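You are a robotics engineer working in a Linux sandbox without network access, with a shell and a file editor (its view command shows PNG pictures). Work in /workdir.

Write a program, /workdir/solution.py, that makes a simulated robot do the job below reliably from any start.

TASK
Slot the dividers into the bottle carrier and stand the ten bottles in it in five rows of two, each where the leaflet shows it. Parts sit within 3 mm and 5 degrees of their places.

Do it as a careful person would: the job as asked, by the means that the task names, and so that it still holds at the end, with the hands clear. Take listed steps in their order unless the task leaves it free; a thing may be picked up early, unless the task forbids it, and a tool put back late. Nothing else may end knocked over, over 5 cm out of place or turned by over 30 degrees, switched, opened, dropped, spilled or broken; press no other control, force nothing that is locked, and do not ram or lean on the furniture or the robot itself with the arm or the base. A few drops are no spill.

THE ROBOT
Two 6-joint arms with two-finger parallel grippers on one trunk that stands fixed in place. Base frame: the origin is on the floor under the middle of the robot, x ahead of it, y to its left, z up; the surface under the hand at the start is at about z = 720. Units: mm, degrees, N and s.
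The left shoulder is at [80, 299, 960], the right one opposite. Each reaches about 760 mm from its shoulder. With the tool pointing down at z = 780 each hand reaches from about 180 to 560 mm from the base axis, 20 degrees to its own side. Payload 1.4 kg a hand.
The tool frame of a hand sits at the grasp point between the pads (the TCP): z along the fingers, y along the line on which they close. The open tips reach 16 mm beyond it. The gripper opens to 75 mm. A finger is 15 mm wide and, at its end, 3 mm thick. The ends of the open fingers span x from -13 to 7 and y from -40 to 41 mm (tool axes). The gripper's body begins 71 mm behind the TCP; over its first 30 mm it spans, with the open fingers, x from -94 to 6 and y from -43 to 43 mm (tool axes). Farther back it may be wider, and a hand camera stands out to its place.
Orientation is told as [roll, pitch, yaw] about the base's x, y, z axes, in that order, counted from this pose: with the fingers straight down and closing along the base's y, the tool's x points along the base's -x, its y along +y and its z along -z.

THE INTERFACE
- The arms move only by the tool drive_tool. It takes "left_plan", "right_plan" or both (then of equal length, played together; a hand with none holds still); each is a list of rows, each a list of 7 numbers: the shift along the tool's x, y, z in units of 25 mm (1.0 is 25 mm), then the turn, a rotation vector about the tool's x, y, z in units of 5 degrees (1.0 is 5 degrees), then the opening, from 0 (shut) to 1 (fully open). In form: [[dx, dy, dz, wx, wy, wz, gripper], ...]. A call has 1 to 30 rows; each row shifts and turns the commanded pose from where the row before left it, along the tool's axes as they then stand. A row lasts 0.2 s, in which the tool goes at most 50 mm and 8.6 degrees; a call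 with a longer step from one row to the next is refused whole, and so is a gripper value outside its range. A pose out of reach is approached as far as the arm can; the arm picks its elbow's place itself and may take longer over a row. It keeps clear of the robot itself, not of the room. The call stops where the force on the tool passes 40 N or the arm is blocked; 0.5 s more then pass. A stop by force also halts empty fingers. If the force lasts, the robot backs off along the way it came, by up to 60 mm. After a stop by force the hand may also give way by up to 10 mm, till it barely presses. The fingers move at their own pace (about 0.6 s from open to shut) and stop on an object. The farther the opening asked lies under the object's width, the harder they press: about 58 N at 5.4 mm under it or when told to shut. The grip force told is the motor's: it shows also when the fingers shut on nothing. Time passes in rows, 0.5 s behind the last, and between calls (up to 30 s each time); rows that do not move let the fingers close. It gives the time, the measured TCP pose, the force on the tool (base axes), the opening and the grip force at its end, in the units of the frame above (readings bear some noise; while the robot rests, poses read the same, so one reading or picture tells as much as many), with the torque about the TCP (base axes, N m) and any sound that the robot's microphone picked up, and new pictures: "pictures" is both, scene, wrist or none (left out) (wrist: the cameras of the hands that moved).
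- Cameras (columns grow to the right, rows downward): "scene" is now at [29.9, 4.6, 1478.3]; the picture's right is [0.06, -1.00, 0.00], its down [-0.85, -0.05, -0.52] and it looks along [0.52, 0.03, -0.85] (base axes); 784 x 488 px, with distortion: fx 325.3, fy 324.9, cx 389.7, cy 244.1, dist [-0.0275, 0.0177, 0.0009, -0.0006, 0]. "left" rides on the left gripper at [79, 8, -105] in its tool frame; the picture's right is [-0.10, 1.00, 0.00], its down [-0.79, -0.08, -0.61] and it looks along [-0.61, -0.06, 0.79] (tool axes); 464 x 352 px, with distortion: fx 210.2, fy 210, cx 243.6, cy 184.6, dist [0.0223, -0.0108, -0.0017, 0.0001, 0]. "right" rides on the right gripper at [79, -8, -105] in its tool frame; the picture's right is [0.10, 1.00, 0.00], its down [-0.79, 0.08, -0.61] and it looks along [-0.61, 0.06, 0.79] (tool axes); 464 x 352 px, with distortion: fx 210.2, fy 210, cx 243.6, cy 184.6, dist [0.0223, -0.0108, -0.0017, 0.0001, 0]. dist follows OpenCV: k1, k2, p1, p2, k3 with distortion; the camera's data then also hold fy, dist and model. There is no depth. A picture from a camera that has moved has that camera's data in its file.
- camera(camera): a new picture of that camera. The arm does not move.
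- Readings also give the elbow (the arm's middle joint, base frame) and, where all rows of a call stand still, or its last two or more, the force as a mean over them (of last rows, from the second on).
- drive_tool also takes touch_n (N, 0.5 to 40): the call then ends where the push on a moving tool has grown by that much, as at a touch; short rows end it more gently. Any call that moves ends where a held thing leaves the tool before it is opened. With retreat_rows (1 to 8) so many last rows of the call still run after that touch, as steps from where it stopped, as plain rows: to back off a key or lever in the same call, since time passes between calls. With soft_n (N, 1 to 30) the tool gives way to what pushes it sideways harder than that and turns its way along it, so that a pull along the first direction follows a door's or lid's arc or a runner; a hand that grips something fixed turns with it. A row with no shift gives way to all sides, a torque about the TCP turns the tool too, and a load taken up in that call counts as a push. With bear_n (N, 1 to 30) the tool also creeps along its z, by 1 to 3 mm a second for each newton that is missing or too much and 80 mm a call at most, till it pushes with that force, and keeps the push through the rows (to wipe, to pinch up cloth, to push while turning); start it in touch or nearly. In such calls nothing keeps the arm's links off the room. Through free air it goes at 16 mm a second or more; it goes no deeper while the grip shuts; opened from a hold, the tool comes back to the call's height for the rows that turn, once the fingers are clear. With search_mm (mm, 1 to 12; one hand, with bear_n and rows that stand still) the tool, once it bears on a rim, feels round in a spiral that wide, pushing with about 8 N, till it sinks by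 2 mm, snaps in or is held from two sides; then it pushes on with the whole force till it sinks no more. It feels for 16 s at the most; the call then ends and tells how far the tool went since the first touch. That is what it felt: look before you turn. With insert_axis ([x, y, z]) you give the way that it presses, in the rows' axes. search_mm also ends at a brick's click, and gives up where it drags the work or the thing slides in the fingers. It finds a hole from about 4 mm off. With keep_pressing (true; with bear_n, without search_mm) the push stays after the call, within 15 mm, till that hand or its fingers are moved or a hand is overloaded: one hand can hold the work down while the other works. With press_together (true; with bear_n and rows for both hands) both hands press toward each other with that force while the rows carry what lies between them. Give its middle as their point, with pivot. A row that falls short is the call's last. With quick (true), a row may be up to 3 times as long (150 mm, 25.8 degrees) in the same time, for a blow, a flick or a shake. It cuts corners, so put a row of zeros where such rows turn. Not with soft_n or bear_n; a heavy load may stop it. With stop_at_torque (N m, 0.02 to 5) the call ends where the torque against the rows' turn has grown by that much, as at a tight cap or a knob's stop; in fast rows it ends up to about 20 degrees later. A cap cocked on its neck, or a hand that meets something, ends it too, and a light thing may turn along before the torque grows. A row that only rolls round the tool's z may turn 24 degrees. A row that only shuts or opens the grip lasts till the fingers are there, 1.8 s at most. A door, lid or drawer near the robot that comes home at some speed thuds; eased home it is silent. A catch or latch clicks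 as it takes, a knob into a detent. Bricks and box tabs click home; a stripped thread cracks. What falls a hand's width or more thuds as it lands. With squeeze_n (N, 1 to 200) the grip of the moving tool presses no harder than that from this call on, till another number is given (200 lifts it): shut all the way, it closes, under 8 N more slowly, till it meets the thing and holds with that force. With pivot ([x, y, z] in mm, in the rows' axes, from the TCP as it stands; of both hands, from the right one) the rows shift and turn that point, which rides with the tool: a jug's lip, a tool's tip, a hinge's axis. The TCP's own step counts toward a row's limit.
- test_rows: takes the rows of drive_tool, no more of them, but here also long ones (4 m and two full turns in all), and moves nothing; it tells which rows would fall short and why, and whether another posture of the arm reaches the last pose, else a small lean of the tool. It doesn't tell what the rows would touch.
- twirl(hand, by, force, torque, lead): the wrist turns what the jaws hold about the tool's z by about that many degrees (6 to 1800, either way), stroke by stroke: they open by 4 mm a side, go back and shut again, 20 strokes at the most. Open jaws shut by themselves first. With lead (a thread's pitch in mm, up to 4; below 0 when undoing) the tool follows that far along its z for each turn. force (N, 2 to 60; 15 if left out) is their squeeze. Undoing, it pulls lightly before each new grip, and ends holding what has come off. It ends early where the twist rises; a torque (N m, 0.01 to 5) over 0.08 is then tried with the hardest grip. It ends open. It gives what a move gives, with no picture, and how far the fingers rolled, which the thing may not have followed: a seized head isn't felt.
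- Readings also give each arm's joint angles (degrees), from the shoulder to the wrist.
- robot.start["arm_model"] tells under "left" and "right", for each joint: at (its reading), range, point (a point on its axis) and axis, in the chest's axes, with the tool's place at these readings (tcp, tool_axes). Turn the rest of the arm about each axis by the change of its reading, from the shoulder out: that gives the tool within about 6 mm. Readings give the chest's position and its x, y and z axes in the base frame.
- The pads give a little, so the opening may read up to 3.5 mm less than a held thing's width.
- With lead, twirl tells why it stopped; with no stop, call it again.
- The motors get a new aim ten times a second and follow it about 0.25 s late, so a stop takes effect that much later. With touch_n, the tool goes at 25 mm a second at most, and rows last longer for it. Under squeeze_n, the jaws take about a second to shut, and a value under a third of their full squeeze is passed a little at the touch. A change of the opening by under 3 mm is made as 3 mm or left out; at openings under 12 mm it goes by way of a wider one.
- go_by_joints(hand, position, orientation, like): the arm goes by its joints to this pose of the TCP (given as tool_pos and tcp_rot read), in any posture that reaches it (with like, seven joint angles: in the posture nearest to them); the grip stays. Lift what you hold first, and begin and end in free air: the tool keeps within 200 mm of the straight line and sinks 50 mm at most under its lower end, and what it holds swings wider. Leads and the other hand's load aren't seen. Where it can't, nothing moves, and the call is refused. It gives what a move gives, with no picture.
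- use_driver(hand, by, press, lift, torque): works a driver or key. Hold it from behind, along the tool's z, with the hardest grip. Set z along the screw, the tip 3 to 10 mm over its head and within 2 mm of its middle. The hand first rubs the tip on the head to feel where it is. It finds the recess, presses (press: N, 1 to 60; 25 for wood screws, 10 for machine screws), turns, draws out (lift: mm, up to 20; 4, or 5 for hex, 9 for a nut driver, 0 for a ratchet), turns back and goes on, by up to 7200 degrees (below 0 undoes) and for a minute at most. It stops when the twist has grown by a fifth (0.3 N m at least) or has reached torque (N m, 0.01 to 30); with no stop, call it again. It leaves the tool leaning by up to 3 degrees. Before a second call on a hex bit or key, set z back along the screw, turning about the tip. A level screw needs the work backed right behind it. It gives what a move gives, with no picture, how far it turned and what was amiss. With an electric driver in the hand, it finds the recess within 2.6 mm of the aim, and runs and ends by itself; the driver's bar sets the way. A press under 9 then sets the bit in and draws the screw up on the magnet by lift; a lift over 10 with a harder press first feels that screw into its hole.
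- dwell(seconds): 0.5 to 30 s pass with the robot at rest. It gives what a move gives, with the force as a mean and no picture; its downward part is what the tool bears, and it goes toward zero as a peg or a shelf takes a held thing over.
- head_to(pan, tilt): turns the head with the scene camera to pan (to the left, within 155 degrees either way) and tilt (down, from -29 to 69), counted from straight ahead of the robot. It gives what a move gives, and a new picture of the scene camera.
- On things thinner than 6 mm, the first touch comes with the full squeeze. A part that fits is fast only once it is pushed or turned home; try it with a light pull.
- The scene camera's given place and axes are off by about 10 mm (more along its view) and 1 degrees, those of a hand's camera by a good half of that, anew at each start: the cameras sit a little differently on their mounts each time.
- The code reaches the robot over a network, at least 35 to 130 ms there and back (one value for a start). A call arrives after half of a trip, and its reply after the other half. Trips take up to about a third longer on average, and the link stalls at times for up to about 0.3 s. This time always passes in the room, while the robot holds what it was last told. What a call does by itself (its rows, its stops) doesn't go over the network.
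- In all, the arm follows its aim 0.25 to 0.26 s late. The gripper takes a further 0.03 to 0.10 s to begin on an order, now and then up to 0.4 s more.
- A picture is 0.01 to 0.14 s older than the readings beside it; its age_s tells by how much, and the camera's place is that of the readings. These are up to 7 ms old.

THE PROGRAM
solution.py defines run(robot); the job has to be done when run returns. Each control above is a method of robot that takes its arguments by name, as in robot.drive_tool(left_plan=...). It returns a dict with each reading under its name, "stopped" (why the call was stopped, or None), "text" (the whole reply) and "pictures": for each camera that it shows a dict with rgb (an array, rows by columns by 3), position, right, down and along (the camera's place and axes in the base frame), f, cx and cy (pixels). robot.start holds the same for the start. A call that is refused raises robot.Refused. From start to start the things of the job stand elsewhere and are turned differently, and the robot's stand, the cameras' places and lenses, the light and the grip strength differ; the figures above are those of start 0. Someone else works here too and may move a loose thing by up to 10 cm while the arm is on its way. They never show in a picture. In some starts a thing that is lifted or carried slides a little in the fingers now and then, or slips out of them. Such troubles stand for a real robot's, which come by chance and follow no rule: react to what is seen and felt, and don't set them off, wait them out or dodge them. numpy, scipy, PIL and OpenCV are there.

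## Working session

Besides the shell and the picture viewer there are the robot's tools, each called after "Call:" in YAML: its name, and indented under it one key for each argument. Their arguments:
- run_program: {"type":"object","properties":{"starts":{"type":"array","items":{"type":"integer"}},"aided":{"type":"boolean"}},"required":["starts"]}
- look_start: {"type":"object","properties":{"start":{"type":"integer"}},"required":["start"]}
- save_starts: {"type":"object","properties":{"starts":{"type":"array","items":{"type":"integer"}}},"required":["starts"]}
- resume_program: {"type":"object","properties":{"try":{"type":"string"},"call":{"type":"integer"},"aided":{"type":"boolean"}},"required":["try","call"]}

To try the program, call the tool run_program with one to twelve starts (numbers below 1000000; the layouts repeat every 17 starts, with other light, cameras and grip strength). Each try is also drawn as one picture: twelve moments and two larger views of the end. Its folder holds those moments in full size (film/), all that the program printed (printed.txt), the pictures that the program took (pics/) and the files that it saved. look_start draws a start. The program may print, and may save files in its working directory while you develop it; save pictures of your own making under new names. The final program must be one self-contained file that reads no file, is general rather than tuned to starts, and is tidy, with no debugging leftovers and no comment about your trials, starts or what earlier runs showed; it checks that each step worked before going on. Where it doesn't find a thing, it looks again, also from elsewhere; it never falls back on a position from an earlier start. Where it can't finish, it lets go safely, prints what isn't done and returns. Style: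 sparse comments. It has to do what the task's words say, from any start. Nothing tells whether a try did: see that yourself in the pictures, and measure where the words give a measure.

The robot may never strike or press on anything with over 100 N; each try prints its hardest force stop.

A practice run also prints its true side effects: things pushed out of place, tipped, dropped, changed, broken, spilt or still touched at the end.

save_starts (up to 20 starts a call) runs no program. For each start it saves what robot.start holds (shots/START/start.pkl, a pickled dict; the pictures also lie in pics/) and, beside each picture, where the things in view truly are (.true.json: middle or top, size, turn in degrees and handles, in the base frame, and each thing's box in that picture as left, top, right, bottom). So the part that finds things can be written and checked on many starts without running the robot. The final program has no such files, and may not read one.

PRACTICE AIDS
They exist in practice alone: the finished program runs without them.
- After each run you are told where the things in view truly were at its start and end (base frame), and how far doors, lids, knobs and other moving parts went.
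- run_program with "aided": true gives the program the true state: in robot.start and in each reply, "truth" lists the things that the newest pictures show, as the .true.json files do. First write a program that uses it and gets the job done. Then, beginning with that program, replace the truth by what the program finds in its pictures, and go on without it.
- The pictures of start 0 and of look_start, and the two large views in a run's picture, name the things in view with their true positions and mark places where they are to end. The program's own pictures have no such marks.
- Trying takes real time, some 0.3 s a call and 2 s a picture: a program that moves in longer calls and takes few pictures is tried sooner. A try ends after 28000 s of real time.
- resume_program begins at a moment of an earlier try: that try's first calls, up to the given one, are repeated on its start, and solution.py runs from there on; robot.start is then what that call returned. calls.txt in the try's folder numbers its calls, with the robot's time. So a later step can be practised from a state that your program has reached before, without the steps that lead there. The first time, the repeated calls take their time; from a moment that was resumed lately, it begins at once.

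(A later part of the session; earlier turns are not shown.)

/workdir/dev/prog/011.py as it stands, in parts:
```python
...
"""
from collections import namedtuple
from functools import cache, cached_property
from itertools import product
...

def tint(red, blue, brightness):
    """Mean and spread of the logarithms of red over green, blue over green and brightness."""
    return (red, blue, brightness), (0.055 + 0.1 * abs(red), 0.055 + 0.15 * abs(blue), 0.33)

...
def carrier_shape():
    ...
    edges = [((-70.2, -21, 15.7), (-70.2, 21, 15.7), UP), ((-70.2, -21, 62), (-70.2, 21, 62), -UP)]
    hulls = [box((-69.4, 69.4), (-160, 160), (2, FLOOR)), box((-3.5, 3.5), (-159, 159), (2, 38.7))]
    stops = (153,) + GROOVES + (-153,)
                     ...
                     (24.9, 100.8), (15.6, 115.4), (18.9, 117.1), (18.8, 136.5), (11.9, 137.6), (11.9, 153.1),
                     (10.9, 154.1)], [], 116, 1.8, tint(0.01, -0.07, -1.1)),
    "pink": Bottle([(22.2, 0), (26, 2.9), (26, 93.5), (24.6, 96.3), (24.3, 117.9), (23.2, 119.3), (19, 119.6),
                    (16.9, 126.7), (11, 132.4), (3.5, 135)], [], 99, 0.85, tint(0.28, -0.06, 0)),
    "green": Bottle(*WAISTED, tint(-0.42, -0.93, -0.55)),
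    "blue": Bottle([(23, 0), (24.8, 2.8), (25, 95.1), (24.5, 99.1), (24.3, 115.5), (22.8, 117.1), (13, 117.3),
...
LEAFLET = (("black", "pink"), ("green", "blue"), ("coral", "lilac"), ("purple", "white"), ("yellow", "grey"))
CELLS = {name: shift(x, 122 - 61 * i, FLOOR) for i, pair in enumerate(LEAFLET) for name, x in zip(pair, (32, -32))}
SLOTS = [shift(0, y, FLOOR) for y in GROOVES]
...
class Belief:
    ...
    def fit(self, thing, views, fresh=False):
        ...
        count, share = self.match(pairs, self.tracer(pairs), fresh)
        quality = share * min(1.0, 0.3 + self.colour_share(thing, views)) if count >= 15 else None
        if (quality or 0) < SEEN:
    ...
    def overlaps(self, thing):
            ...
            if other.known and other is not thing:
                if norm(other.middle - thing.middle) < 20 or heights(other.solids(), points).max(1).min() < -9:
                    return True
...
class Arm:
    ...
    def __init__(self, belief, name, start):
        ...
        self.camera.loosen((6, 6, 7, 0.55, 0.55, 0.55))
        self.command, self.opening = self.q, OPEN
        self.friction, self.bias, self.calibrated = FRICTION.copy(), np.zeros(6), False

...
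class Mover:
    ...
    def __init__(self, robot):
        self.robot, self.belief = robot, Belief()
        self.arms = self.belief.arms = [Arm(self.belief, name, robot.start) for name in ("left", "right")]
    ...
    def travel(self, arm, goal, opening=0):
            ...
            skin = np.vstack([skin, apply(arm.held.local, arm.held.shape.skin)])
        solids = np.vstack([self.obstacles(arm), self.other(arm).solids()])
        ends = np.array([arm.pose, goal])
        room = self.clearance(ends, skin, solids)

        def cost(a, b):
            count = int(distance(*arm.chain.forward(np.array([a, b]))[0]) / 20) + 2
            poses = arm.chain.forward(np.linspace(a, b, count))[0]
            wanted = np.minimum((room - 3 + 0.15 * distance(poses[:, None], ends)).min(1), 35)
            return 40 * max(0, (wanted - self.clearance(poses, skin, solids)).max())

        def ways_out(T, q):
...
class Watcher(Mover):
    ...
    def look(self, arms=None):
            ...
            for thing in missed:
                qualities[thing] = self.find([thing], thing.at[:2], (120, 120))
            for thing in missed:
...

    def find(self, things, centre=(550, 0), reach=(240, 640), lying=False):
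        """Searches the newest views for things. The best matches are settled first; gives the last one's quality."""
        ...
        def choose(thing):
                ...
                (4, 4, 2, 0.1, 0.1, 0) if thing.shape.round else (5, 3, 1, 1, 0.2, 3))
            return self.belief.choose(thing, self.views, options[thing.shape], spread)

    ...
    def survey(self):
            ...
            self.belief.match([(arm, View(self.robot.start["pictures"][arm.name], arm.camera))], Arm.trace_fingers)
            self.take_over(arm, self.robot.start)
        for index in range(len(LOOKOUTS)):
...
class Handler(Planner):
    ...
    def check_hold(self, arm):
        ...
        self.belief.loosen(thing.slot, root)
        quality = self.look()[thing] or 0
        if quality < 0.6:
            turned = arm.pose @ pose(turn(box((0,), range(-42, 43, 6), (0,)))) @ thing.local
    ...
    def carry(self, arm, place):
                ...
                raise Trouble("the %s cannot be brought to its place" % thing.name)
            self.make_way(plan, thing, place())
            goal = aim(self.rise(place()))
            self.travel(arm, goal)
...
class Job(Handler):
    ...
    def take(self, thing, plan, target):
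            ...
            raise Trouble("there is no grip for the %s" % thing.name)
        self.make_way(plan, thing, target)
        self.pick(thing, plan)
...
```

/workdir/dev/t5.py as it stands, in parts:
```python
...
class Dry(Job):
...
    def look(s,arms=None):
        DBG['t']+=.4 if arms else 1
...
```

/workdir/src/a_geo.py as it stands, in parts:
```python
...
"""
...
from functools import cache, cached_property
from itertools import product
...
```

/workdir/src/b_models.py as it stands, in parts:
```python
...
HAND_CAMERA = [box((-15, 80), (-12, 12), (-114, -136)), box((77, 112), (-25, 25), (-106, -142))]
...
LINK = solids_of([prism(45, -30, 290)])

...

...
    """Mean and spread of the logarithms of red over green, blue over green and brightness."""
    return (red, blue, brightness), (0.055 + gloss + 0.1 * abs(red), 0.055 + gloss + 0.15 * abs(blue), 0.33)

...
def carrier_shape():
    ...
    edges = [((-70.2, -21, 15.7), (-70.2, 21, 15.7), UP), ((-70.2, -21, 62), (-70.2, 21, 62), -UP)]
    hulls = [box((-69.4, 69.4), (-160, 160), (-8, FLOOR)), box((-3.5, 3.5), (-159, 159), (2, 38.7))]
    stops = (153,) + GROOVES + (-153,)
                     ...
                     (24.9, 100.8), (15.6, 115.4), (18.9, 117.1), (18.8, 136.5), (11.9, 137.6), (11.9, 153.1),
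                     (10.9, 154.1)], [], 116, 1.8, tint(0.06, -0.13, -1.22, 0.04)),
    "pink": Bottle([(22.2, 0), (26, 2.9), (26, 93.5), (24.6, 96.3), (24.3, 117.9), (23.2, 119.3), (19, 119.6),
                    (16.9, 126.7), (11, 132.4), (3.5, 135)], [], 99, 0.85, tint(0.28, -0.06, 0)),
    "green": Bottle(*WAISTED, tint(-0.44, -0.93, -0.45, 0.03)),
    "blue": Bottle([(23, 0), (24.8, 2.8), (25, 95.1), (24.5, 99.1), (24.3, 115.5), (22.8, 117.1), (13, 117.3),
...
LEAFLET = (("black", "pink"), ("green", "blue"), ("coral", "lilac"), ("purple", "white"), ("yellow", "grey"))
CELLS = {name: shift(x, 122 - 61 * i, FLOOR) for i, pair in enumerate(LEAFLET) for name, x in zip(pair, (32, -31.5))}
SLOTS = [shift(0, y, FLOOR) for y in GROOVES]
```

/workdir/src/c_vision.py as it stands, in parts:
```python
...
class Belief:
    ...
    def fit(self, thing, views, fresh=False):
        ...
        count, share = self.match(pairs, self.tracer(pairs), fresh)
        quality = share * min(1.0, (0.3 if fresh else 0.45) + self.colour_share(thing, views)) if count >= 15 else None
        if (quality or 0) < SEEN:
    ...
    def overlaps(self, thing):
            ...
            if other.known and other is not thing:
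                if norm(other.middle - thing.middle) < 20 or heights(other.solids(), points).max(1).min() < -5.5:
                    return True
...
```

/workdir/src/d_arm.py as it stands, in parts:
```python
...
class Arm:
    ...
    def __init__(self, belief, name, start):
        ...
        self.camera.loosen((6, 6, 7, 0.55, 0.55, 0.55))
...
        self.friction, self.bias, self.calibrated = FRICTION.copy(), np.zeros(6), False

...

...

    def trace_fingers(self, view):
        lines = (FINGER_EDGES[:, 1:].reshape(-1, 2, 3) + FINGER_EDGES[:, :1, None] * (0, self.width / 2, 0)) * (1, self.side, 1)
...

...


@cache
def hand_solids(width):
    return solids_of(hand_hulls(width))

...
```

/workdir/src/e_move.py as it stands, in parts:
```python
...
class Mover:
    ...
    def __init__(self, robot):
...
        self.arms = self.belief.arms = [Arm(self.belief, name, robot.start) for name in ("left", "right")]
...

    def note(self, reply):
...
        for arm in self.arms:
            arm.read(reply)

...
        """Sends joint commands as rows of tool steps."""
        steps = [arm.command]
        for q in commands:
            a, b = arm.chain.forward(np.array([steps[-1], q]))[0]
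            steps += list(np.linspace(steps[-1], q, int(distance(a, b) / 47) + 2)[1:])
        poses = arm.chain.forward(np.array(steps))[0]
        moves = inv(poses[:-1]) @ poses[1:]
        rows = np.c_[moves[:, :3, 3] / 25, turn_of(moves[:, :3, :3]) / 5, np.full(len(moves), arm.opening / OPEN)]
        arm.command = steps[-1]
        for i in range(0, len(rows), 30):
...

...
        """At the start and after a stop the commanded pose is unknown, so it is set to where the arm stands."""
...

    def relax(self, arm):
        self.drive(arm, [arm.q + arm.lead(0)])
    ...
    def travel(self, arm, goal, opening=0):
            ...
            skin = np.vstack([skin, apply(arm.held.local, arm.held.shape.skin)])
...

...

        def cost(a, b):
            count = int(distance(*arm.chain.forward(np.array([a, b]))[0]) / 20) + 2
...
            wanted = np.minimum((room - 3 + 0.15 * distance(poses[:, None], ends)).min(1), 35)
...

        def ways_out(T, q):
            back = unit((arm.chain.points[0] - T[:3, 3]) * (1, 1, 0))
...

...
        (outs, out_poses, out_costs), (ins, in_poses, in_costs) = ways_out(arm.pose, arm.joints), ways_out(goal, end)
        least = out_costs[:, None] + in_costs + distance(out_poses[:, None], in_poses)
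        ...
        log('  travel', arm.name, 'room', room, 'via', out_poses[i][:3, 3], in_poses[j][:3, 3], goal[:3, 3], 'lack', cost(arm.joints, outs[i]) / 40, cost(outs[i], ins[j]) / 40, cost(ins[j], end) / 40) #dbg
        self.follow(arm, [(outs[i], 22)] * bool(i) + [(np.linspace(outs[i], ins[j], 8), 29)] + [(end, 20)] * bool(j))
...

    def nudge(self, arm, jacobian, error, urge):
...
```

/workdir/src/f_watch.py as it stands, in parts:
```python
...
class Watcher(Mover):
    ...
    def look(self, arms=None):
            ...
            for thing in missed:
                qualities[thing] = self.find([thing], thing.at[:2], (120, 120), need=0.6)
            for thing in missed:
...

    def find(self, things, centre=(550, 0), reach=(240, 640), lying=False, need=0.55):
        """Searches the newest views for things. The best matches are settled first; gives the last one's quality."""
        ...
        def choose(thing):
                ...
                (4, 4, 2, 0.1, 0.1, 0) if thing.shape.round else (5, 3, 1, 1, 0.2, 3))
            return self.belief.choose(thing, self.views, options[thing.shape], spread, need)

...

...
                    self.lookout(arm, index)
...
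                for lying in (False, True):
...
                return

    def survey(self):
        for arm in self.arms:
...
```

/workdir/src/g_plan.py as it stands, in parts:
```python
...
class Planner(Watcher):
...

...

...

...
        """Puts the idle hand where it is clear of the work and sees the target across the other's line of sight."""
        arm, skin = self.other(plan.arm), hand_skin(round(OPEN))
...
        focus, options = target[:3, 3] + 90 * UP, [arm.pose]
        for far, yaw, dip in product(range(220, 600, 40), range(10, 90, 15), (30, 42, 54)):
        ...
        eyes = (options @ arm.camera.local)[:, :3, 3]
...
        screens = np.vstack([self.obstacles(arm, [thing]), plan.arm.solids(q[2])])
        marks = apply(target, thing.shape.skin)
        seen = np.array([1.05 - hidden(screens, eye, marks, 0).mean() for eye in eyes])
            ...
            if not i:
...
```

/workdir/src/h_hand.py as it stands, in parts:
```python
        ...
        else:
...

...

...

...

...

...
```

```bash
cd /workdir/dev; cat > _e.py <<'EOF'
from ed import F
with F('b') as f:
    f.r('''LINK = solids_of''','''HAND_BALLS = np.array([(-44, 0, -190), (-44, 0, -135), (-44, 0, -75), (-20, 0, -25), (0, 0, 0), (45, 0, -125), (95, 0, -124)])
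BALL_RADII = np.array([40, 45, 68, 52, 42, 25, 35] + [45] * 6)
LINK = solids_of''')
    f.r('''def tint(red, blue, brightness):''','''def tint(red, blue, brightness, gloss=0.0):''')
    f.r('''(0.055 + 0.1 * abs(red), 0.055 + 0.15 * abs(blue), 0.33)''','''(0.055 + gloss + 0.1 * abs(red), 0.055 + gloss + 0.15 * abs(blue), 0.33)''')
    f.r('tint(0.01, -0.07, -1.1)','tint(0.06, -0.13, -1.22, 0.04)')
    f.r('tint(-0.42, -0.93, -0.55)','tint(-0.44, -0.93, -0.45, 0.03)')
    f.r('zip(pair, (32, -32))','zip(pair, (32, -31.5))')
with F('c') as f:
    f.r('min(1.0, 0.3 + self.colour_share(thing, views))','min(1.0, (0.3 if fresh else 0.45) + self.colour_share(thing, views))')
    f.r('.max(1).min() < -9','.max(1).min() < -5.5')
with F('b') as f:
    f.r('box((-69.4, 69.4), (-160, 160), (2, FLOOR))','box((-69.4, 69.4), (-160, 160), (-8, FLOOR))')
with F('d') as f:
    f.r('''    def trace_fingers''','''    def balls(self, q):
        """Centres of balls that cover hand and forearm, where the robot itself takes them to be."""
        T, _, points = self.chain.forward(q - self.slack(q))
        forearm = np.linspace(points[..., 2, :], points[..., 3, :], 5, axis=-2)
        return np.concatenate([apply(T, HAND_BALLS), forearm, points[..., 4:5, :]], -2)

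    def trace_fingers''')
    f.r('''        self.command, self.opening = self.q, OPEN
''','''        self.command, self.command_known, self.opening = self.q, False, OPEN
''')
    f.r('''@cache
def hand_solids''','''def gap(a, b):
    """The room between two arms' balls; the robot refuses to bring it under about 10 mm."""
    return (norm(a[..., None, :] - b[..., None, :, :], axis=-1) - BALL_RADII[:, None] - BALL_RADII).min((-1, -2))


@cache
def hand_solids''')
with F('e') as f:
    f.r('self.robot, self.belief = robot, Belief()','self.robot, self.reply, self.belief = robot, robot.start, Belief()')
    f.r('''    def note(self, reply):
''','''    def note(self, reply):
        self.reply = reply
''')
    f.cut('    def drive(','    def relax','''    def drive(self, arm, commands):
        """Sends joint commands as rows of tool steps."""
        steps = [arm.command]
        for q in commands:
            a, b = arm.chain.forward(np.array([steps[-1], q]))[0]
            steps += list(np.linspace(steps[-1], q, int(distance(a, b) / 47) + 2)[1:])
        poses = arm.chain.forward(np.array(steps))[0]
        moves = inv(poses[:-1]) @ poses[1:]
        rows = np.c_[moves[:, :3, 3] / 25, turn_of(moves[:, :3, :3]) / 5, np.full(len(moves), arm.opening / OPEN)]
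        arm.command = steps[-1]
        for i in range(0, len(rows), 30):
            self.note(self.robot.drive_tool(**{arm.name + "_plan": rows[i:i + 30].tolist()}))
            if problem := self.reply["stopped"] or "out of reach" * ("out of reach" in self.reply["text"]):
                self.take_over(arm)
                raise Trouble(problem)

    def take_over(self, arm):
        """At the start and after a stop the commanded pose is unknown, so it is set to where the arm stands."""
        position, orientation, joints = (self.reply[arm.name + key] for key in ("_tool_pos", "_tcp_rot", "_joint angles"))
        arm.command, arm.command_known = arm.q, False
        with suppress(self.robot.Refused):
            self.note(self.robot.go_by_joints(hand=arm.name, position=position, orientation=orientation, like=joints))
            arm.command_known = True

''')
    f.r('''        ends = np.array([arm.pose, goal])
        room = self.clearance(ends, skin, solids)

        def cost(a, b):
            count = int(distance(*arm.chain.forward(np.array([a, b]))[0]) / 20) + 2
            poses = arm.chain.forward(np.linspace(a, b, count))[0]
            wanted = np.minimum((room - 3 + 0.15 * distance(poses[:, None], ends)).min(1), 35)
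            return 40 * max(0, (wanted - self.clearance(poses, skin, solids)).max())
''','''
        def clearances(q):
            poses = arm.chain.forward(q)[0]
            return poses, np.minimum(self.clearance(poses, skin, solids), gap(arm.balls(q), balls) + 10)

        def cost(a, b):
            count = int(distance(*arm.chain.forward(np.array([a, b]))[0]) / 20) + 2
            poses, free = clearances(np.linspace(a, b, count))
            wanted = np.minimum((room - 3 + 0.15 * distance(poses[:, None], ends)).min(1), 35)
            return 40 * max(0, (wanted - free).max())
''')
    f.r('''        solids = np.vstack([self.obstacles(arm), self.other(arm).solids()])
''','''        other = self.other(arm)
        solids, balls = np.vstack([self.obstacles(arm), other.solids()]), other.balls(other.joints)
''')
    f.r('''        (outs, out_poses''','''        ends, room = clearances(np.array([arm.joints, end]))
        (outs, out_poses''')
    f.r('''[(end, 20)] * bool(j))
''','''[(end, 20)] * bool(j))
        if not arm.command_known:
            self.take_over(arm)
''')
with F('a') as f: f.r('from collections import namedtuple\n','from collections import Counter, namedtuple\nfrom contextlib import suppress\n')
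with F('f') as f:
    f.r('self.take_over(arm, self.robot.start)','self.take_over(arm)')
    f.r('self.find([thing], thing.at[:2], (120, 120))','self.find([thing], thing.at[:2], (120, 120), need=0.6)')
    f.r('reach=(240, 640), lying=False):','reach=(240, 640), lying=False, need=0.55):')
    f.r('options[thing.shape], spread)','options[thing.shape], spread, need)')
with F('g') as f:
    f.cut('    def make_way','        focus, options','''    def work_room(self, plan, source, target):
        """Joint angles of the working arm along a plan, and a test whether the idle arm is clear of them."""
        work = np.array([shift(z=z) @ T for T in (source @ plan.pick, target @ plan.put) for z in (0, 110)])
        q, idle = plan.arm.solve(work)[0], self.other(plan.arm)
        busy = plan.arm.balls(np.vstack([q, np.linspace(q[1], q[3], 8)] + [plan.arm.joints] * bool(plan.arm.held)))
        return q, lambda joints, margin: gap(idle.balls(joints), busy).min() > margin

    def make_way(self, plan, source, target):
        """Moves the idle hand off if it is in the way."""
        idle = self.other(plan.arm)
        if not self.work_room(plan, source, target)[1](idle.joints, 22):
            self.lookout(idle, 0)

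    def watch(self, plan, thing, target):
        """Puts the idle hand where it is clear of the work and sees the target across the other's line of sight."""
        arm, skin = self.other(plan.arm), hand_skin(round(OPEN))
        q, clear = self.work_room(plan, thing.pose, target)
''')
    f.cut('        across = unit((focus',None,'''        joints, reach = arm.solve(options)
        across = unit((focus - eyes) * (1, 1, 0)) @ (target @ plan.put)[:3, 1]
        screens = np.vstack([self.obstacles(arm, [thing]), plan.arm.solids(q[2])])
        marks = apply(target, thing.shape.skin)
        seen = np.array([1.05 - hidden(screens, eye, marks, 0).mean() for eye in eyes])
        score = seen * (0.1 + across ** 2) / norm(focus - eyes, axis=1) * (reach > 0)
        score[0] *= 1.4 * clear(arm.joints, 22)
        for i in np.argsort(-score)[:np.count_nonzero(score)]:
            if not i:
                return
            if clear(joints[i], 32) and self.clearance(options[i], skin, self.obstacles(arm)) > 40:
                log('  observer', arm.name, eyes[i], 'across', across[i], 'seen', seen[i]) #dbg
                return self.travel(arm, options[i], OPEN)
        self.lookout(arm, 0)
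''')
with F('h') as f:
    f.r('''            self.make_way(plan, thing, place())
''','''            if self.inside(place()):
                self.watch(plan, thing, place())
            else:
                self.make_way(plan, thing.pose, place())
''')
    f.r('''        seats = self.carrier.pose @ np.array([slot @ S for slot in SLOTS for S in spin(DIVIDER.spins)])
''','''        seats = self.carrier.pose @ np.array([slot @ S for slot in SLOTS for S in spin(DIVIDER.spins)])
        seat = seats[distance(seats, T).argmin()]
''')
    f.r('''distance(seats, T).min() < 30:
            thing.put(seats[distance(seats, T).argmin()], parent''','''upright(T) and (abs(inv(seat) @ T)[:3, 3] < (12, 5, 20)).all():
            thing.put(seat, parent''')
    f.r('''        quality = self.look()[thing] or 0
        if quality < 0.6:''','''        qualities = self.look()
        if (qualities[self.carrier] or 0) < SEEN and self.inside(thing.pose):
            raise Trouble("the carrier is not where it was")
        quality = qualities[thing] or 0
        if quality < 0.6:''')
    f.cut('    def land(self','    def slot_in','''    def sink(self, arm, depth):
        """Lowers the tool by the shoulder alone, the one move that keeps to its line. The soft wrist yields to a touch."""
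        shoulder, rate = np.eye(6)[1], -arm.chain.jacobian(arm.joints)[1][2, 1]
        goal = arm.q + max(depth, 0) / rate * shoulder
        for push in (1.3, 1.6, 1.9):
            lead = arm.lead(push * shoulder)
            self.drive(arm, [(arm.q + goal) / 2 + lead] + 3 * [goal + lead] + [goal + arm.lead(0)])
            if (goal - arm.q)[1] * rate < 1.5:
                break

    def land(self, arm, aim):
        self.sink(arm, arm.pose[2, 3] - aim(0)[2, 3])
        log('   land', 'left', ((arm.pose - aim(0)) @ arm.held.local)[:3, 3]) #dbg
        if arm.pose[2, 3] - aim(0)[2, 3] > 7:
            raise Trouble("the %s does not go down" % arm.held.name)

    def rock(self, arm):
        """Sways the wrist, so that a divider that bears on the rim finds its grooves."""
        sway = np.linalg.solve(arm.chain.jacobian(arm.joints)[1][(0, 1, 5), 3:], np.r_[arm.pose[:2, 1], 0])
        sway = np.r_[0, 0, 0, sway / abs(sway).max()]
        self.drive(arm, [arm.command + k * sway for k in (1, 1.8, 2.4, 0, -1, -1.8, -2.4, -3, 1, 2, 2.8, 3.4, 0)])

''')
    f.cut('''        for _ in range(4):
            self.glide(arm, aim(mouth + 8), 5)''','''        for push in (3, 10, 20)''','''
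        def entered():
            return arm.pose[2, 3] < aim(mouth - 4)[2, 3]

        for _ in range(4):
            self.glide(arm, aim(mouth + 7), 5)
            self.check_hold(arm)
            self.steer(arm, lambda: aim(mouth), (1.2, 0.7, 4, 1.5, 1.2, 0.6), 7, landing=True)
            self.sink(arm, arm.pose[2, 3] - aim(mouth - 12)[2, 3])
            log('  sunk', entered(), *rel(self, thing, slot)[:2]) #dbg
            if not entered():
                self.rock(arm)
            self.check_hold(arm)
            log('  entered', *rel(self, thing, slot)) #dbg
            if entered() and upright(thing.pose):
                break
        else:
            raise Trouble("the divider does not enter its grooves")
''')
with F('i') as f:
    f.r('self.make_way(plan, thing, target)','self.make_way(plan, thing.pose, target)')
    f.cut('    def recover(self):','        for b in self.bottles: log','''    def draw_back(self, arm):
        """Gets a hand clear after a step has failed."""
        thing = arm.held
        if thing and arm.width < thing.shape.width / 6:
            thing.put(thing.pose, None, np.ones(6))
            thing.known, arm.held = False, None
        if arm.opening == 0 and not arm.held:
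            self.grip(arm, arm.width + 11)
        skin = apply(arm.held.local, arm.held.shape.skin) if arm.held else hand_skin(round(arm.width))
        lifts = pose(p=box((0,), (0,), range(0, 130, 10))) @ arm.pose
        self.glide(arm, lifts[(self.clearance(lifts, skin, self.obstacles(arm)) > 12).argmax()], learn=False)

    def recover(self):
        for arm in self.arms:
            with suppress(Trouble):
                self.draw_back(arm)
        with suppress(Trouble):
            self.take_stock()

    def next_step(self):
        """The first step that is not done. One that was done once is judged less strictly."""
        for step in self.steps:
            if self.error(step) < (2.6 if step.name in self.done else min(1.7 + 0.2 * self.tries[step.name], 2.6)):
                self.done.add(step.name)
            elif self.tries[step.name] < 7:
                return step
        return None

    def work(self):
        self.survey()
        while step := self.next_step():
            self.tries[step.name] += 1
            log('STEP', step.name, self.tries[step.name], self.error(step)) #dbg
            try:
                self.do(step)
                if not self.next_step():
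                    self.take_stock()
            except Trouble as trouble:
                log('TROUBLE', trouble) #dbg
                self.recover()
''')
    f.r('''for b in self.bottles]

    def offset''','''for b in self.bottles]
        self.tries, self.done = Counter(), set()

    def offset''')
with F('f') as f:
    f.r('''    def survey(self):''','''    def take_stock(self):
        """Looks from one lookout after another until every thing has been confirmed or found anew."""
        unsure = [t for t in self.things if t.parent not in self.arms]
        for index in (1, 0, 2, 3, 5, 4, 6):
            for arm in sorted(self.arms, key=lambda arm: arm.pose[0, 3]):
                if not arm.held and (index == 0 or not self.other(arm).held):
                    self.lookout(arm, index)
            qualities = self.look()
            unsure = [t for t in unsure if (qualities.get(t) or 0) < 0.5]
            for thing in unsure:
                known, thing.known = thing.known, False
                for lying in (False, True):
                    if not thing.known and not (lying and thing is self.carrier) and (not known or qualities[thing] is not None):
                        self.find([thing], lying=lying, need=0.6)
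                if thing.known:
                    unsure = [t for t in unsure if t is not thing]
                thing.known |= known
            log('  stock', index, [t.name for t in unsure]) #dbg
            if not unsure:
                return

    def survey(self):''')
EOF
python _e.py; sed -i 's/^    def look(s,arms=None):/    def take_over(s,a): pass\n    def look(s,arms=None):/' t5.py; cd ..; ./build.sh; bash dev/dry.sh
```

```text
1686 solution.py
0 corl:30 divl:25 pinl:28 divl:23 whil:30 divl:20 divr:24 divl:26 blar:26 pinl:17 grer:17 blur:16 corr:22 lilr:21 purr:17 whil:16 yelr:21 grer:17 0 cpu 13.048664093017578
1 corl:30 divl:25 pinl:29 divl:24 whil:28 divl:23 divl:17 blar:25 pinl:18 grer:21 blur:17 corl:20 lilr:23 purr:26 whil:18 yelr:24 grer:18 0 cpu 12.515201568603516
2 corl:30 divl:25 pinl:29 divl:25 whil:29 divl:23 divl:18 blar:24 pinl:17 grer:23 blur:17 corl:21 lilr:22 purr:27 whil:18 yelr:27 grer:18 0 cpu 13.103857517242432
3 corl:30 divl:25 pinl:29 divl:23 whil:29 divl:23 divl:16 blar:23 pinl:18 grer:18 blur:17 corl:21 lilr:23 purr:27 whil:18 yelr:26 grer:18 0 cpu 12.787776231765747
4 corl:30 divl:27 pinl:29 divl:26 whil:29 divl:24 divl:21 blar:25 pinl:18 grer:23 blur:17 corl:21 lilr:23 purr:28 whil:18 yelr:27 grer:18 0 cpu 13.904323816299438
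5 corl:30 divl:25 pinl:29 divl:23 whil:29 divl:23 divl:17 blar:22 pinl:18 grer:18 blur:17 corl:21 lilr:23 purr:27 whil:18 yelr:22 grer:18 0 cpu 13.526764631271362
6 corl:30 divl:23 pinl:29 divl:23 whil:29 divl:22 divl:18 blar:20 pinl:18 grer:18 blur:17 corl:21 lilr:22 purr:27 whil:18 yelr:27 grer:18 0 cpu 14.431131362915039
7 corl:30 divl:26 pinl:29 divl:24 whil:29 divl:23 divl:17 blar:25 pinl:17 grer:17 blur:18 corl:20 lilr:23 purr:26 whil:18 yelr:19 grer:18 0 cpu 14.206089496612549
8 corl:28 divl:26 pinl:29 divl:23 whil:30 divl:22 divl:12 blar:26 pinl:19 grer:17 blur:17 corl:21 lilr:22 purr:21 whil:18 yelr:23 grer:18 0 cpu 14.322644233703613
9 corl:30 divl:26 pinl:29 divl:26 whil:29 divl:22 whil:30 divl:16 blar:26 pinl:18 grer:23 blur:18 corl:21 lilr:23 purr:27 whil:18 yelr:24 grer:18 0 cpu 15.302977561950684
10 corl:29 divl:25 pinl:29 divl:23 whil:28 divl:23 divl:17 blar:20 pinl:18 grer:17 blur:16 corl:21 lilr:23 purr:27 whil:18 yelr:22 grer:18 0 cpu 14.043066263198853
11 corl:29 divl:23 pinl:29 divl:23 whil:30 divl:24 divl:20 blar:16 pinl:17 grer:23 blur:18 corl:21 lilr:22 purr:28 whil:19 yelr:28 grer:19 0 cpu 14.342182159423828
12 corl:30 divl:25 pinl:29 divl:23 whil:30 divl:23 divl:17 blar:26 pinl:16 grer:22 blur:17 corl:20 lilr:23 purr:27 whil:18 yelr:23 grer:18 0 cpu 13.424618244171143
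13 corl:29 divl:27 pinl:29 divl:26 whil:28 divl:24 divl:21 blar:25 pinl:17 grer:23 blur:17 corl:21 lilr:22 purr:28 whil:18 yelr:27 grer:18 0 cpu 14.02890682220459
14 corl:30 divl:26 pinl:29 divl:25 whil:29 divl:22 divl:18 blar:26 pinl:18 grer:23 blur:17 corl:21 lilr:23 purr:27 whil:18 yelr:23 grer:18 0 cpu 13.662873983383179
15 corl:29 divl:26 pinl:29 divl:26 whil:28 divl:22 whil:30 divl:17 blar:26 pinl:18 grer:23 blur:18 corl:21 lilr:23 purr:27 whil:18 yelr:23 grer:18 0 cpu 14.516938209533691
16 corl:30 divl:26 pinl:29 divl:25 whil:29 divl:23 divl:18 blar:25 pinl:17 grer:23 blur:17 corl:21 lilr:23 purr:27 whil:18 yelr:23 grer:18 0 cpu 13.798372745513916
```

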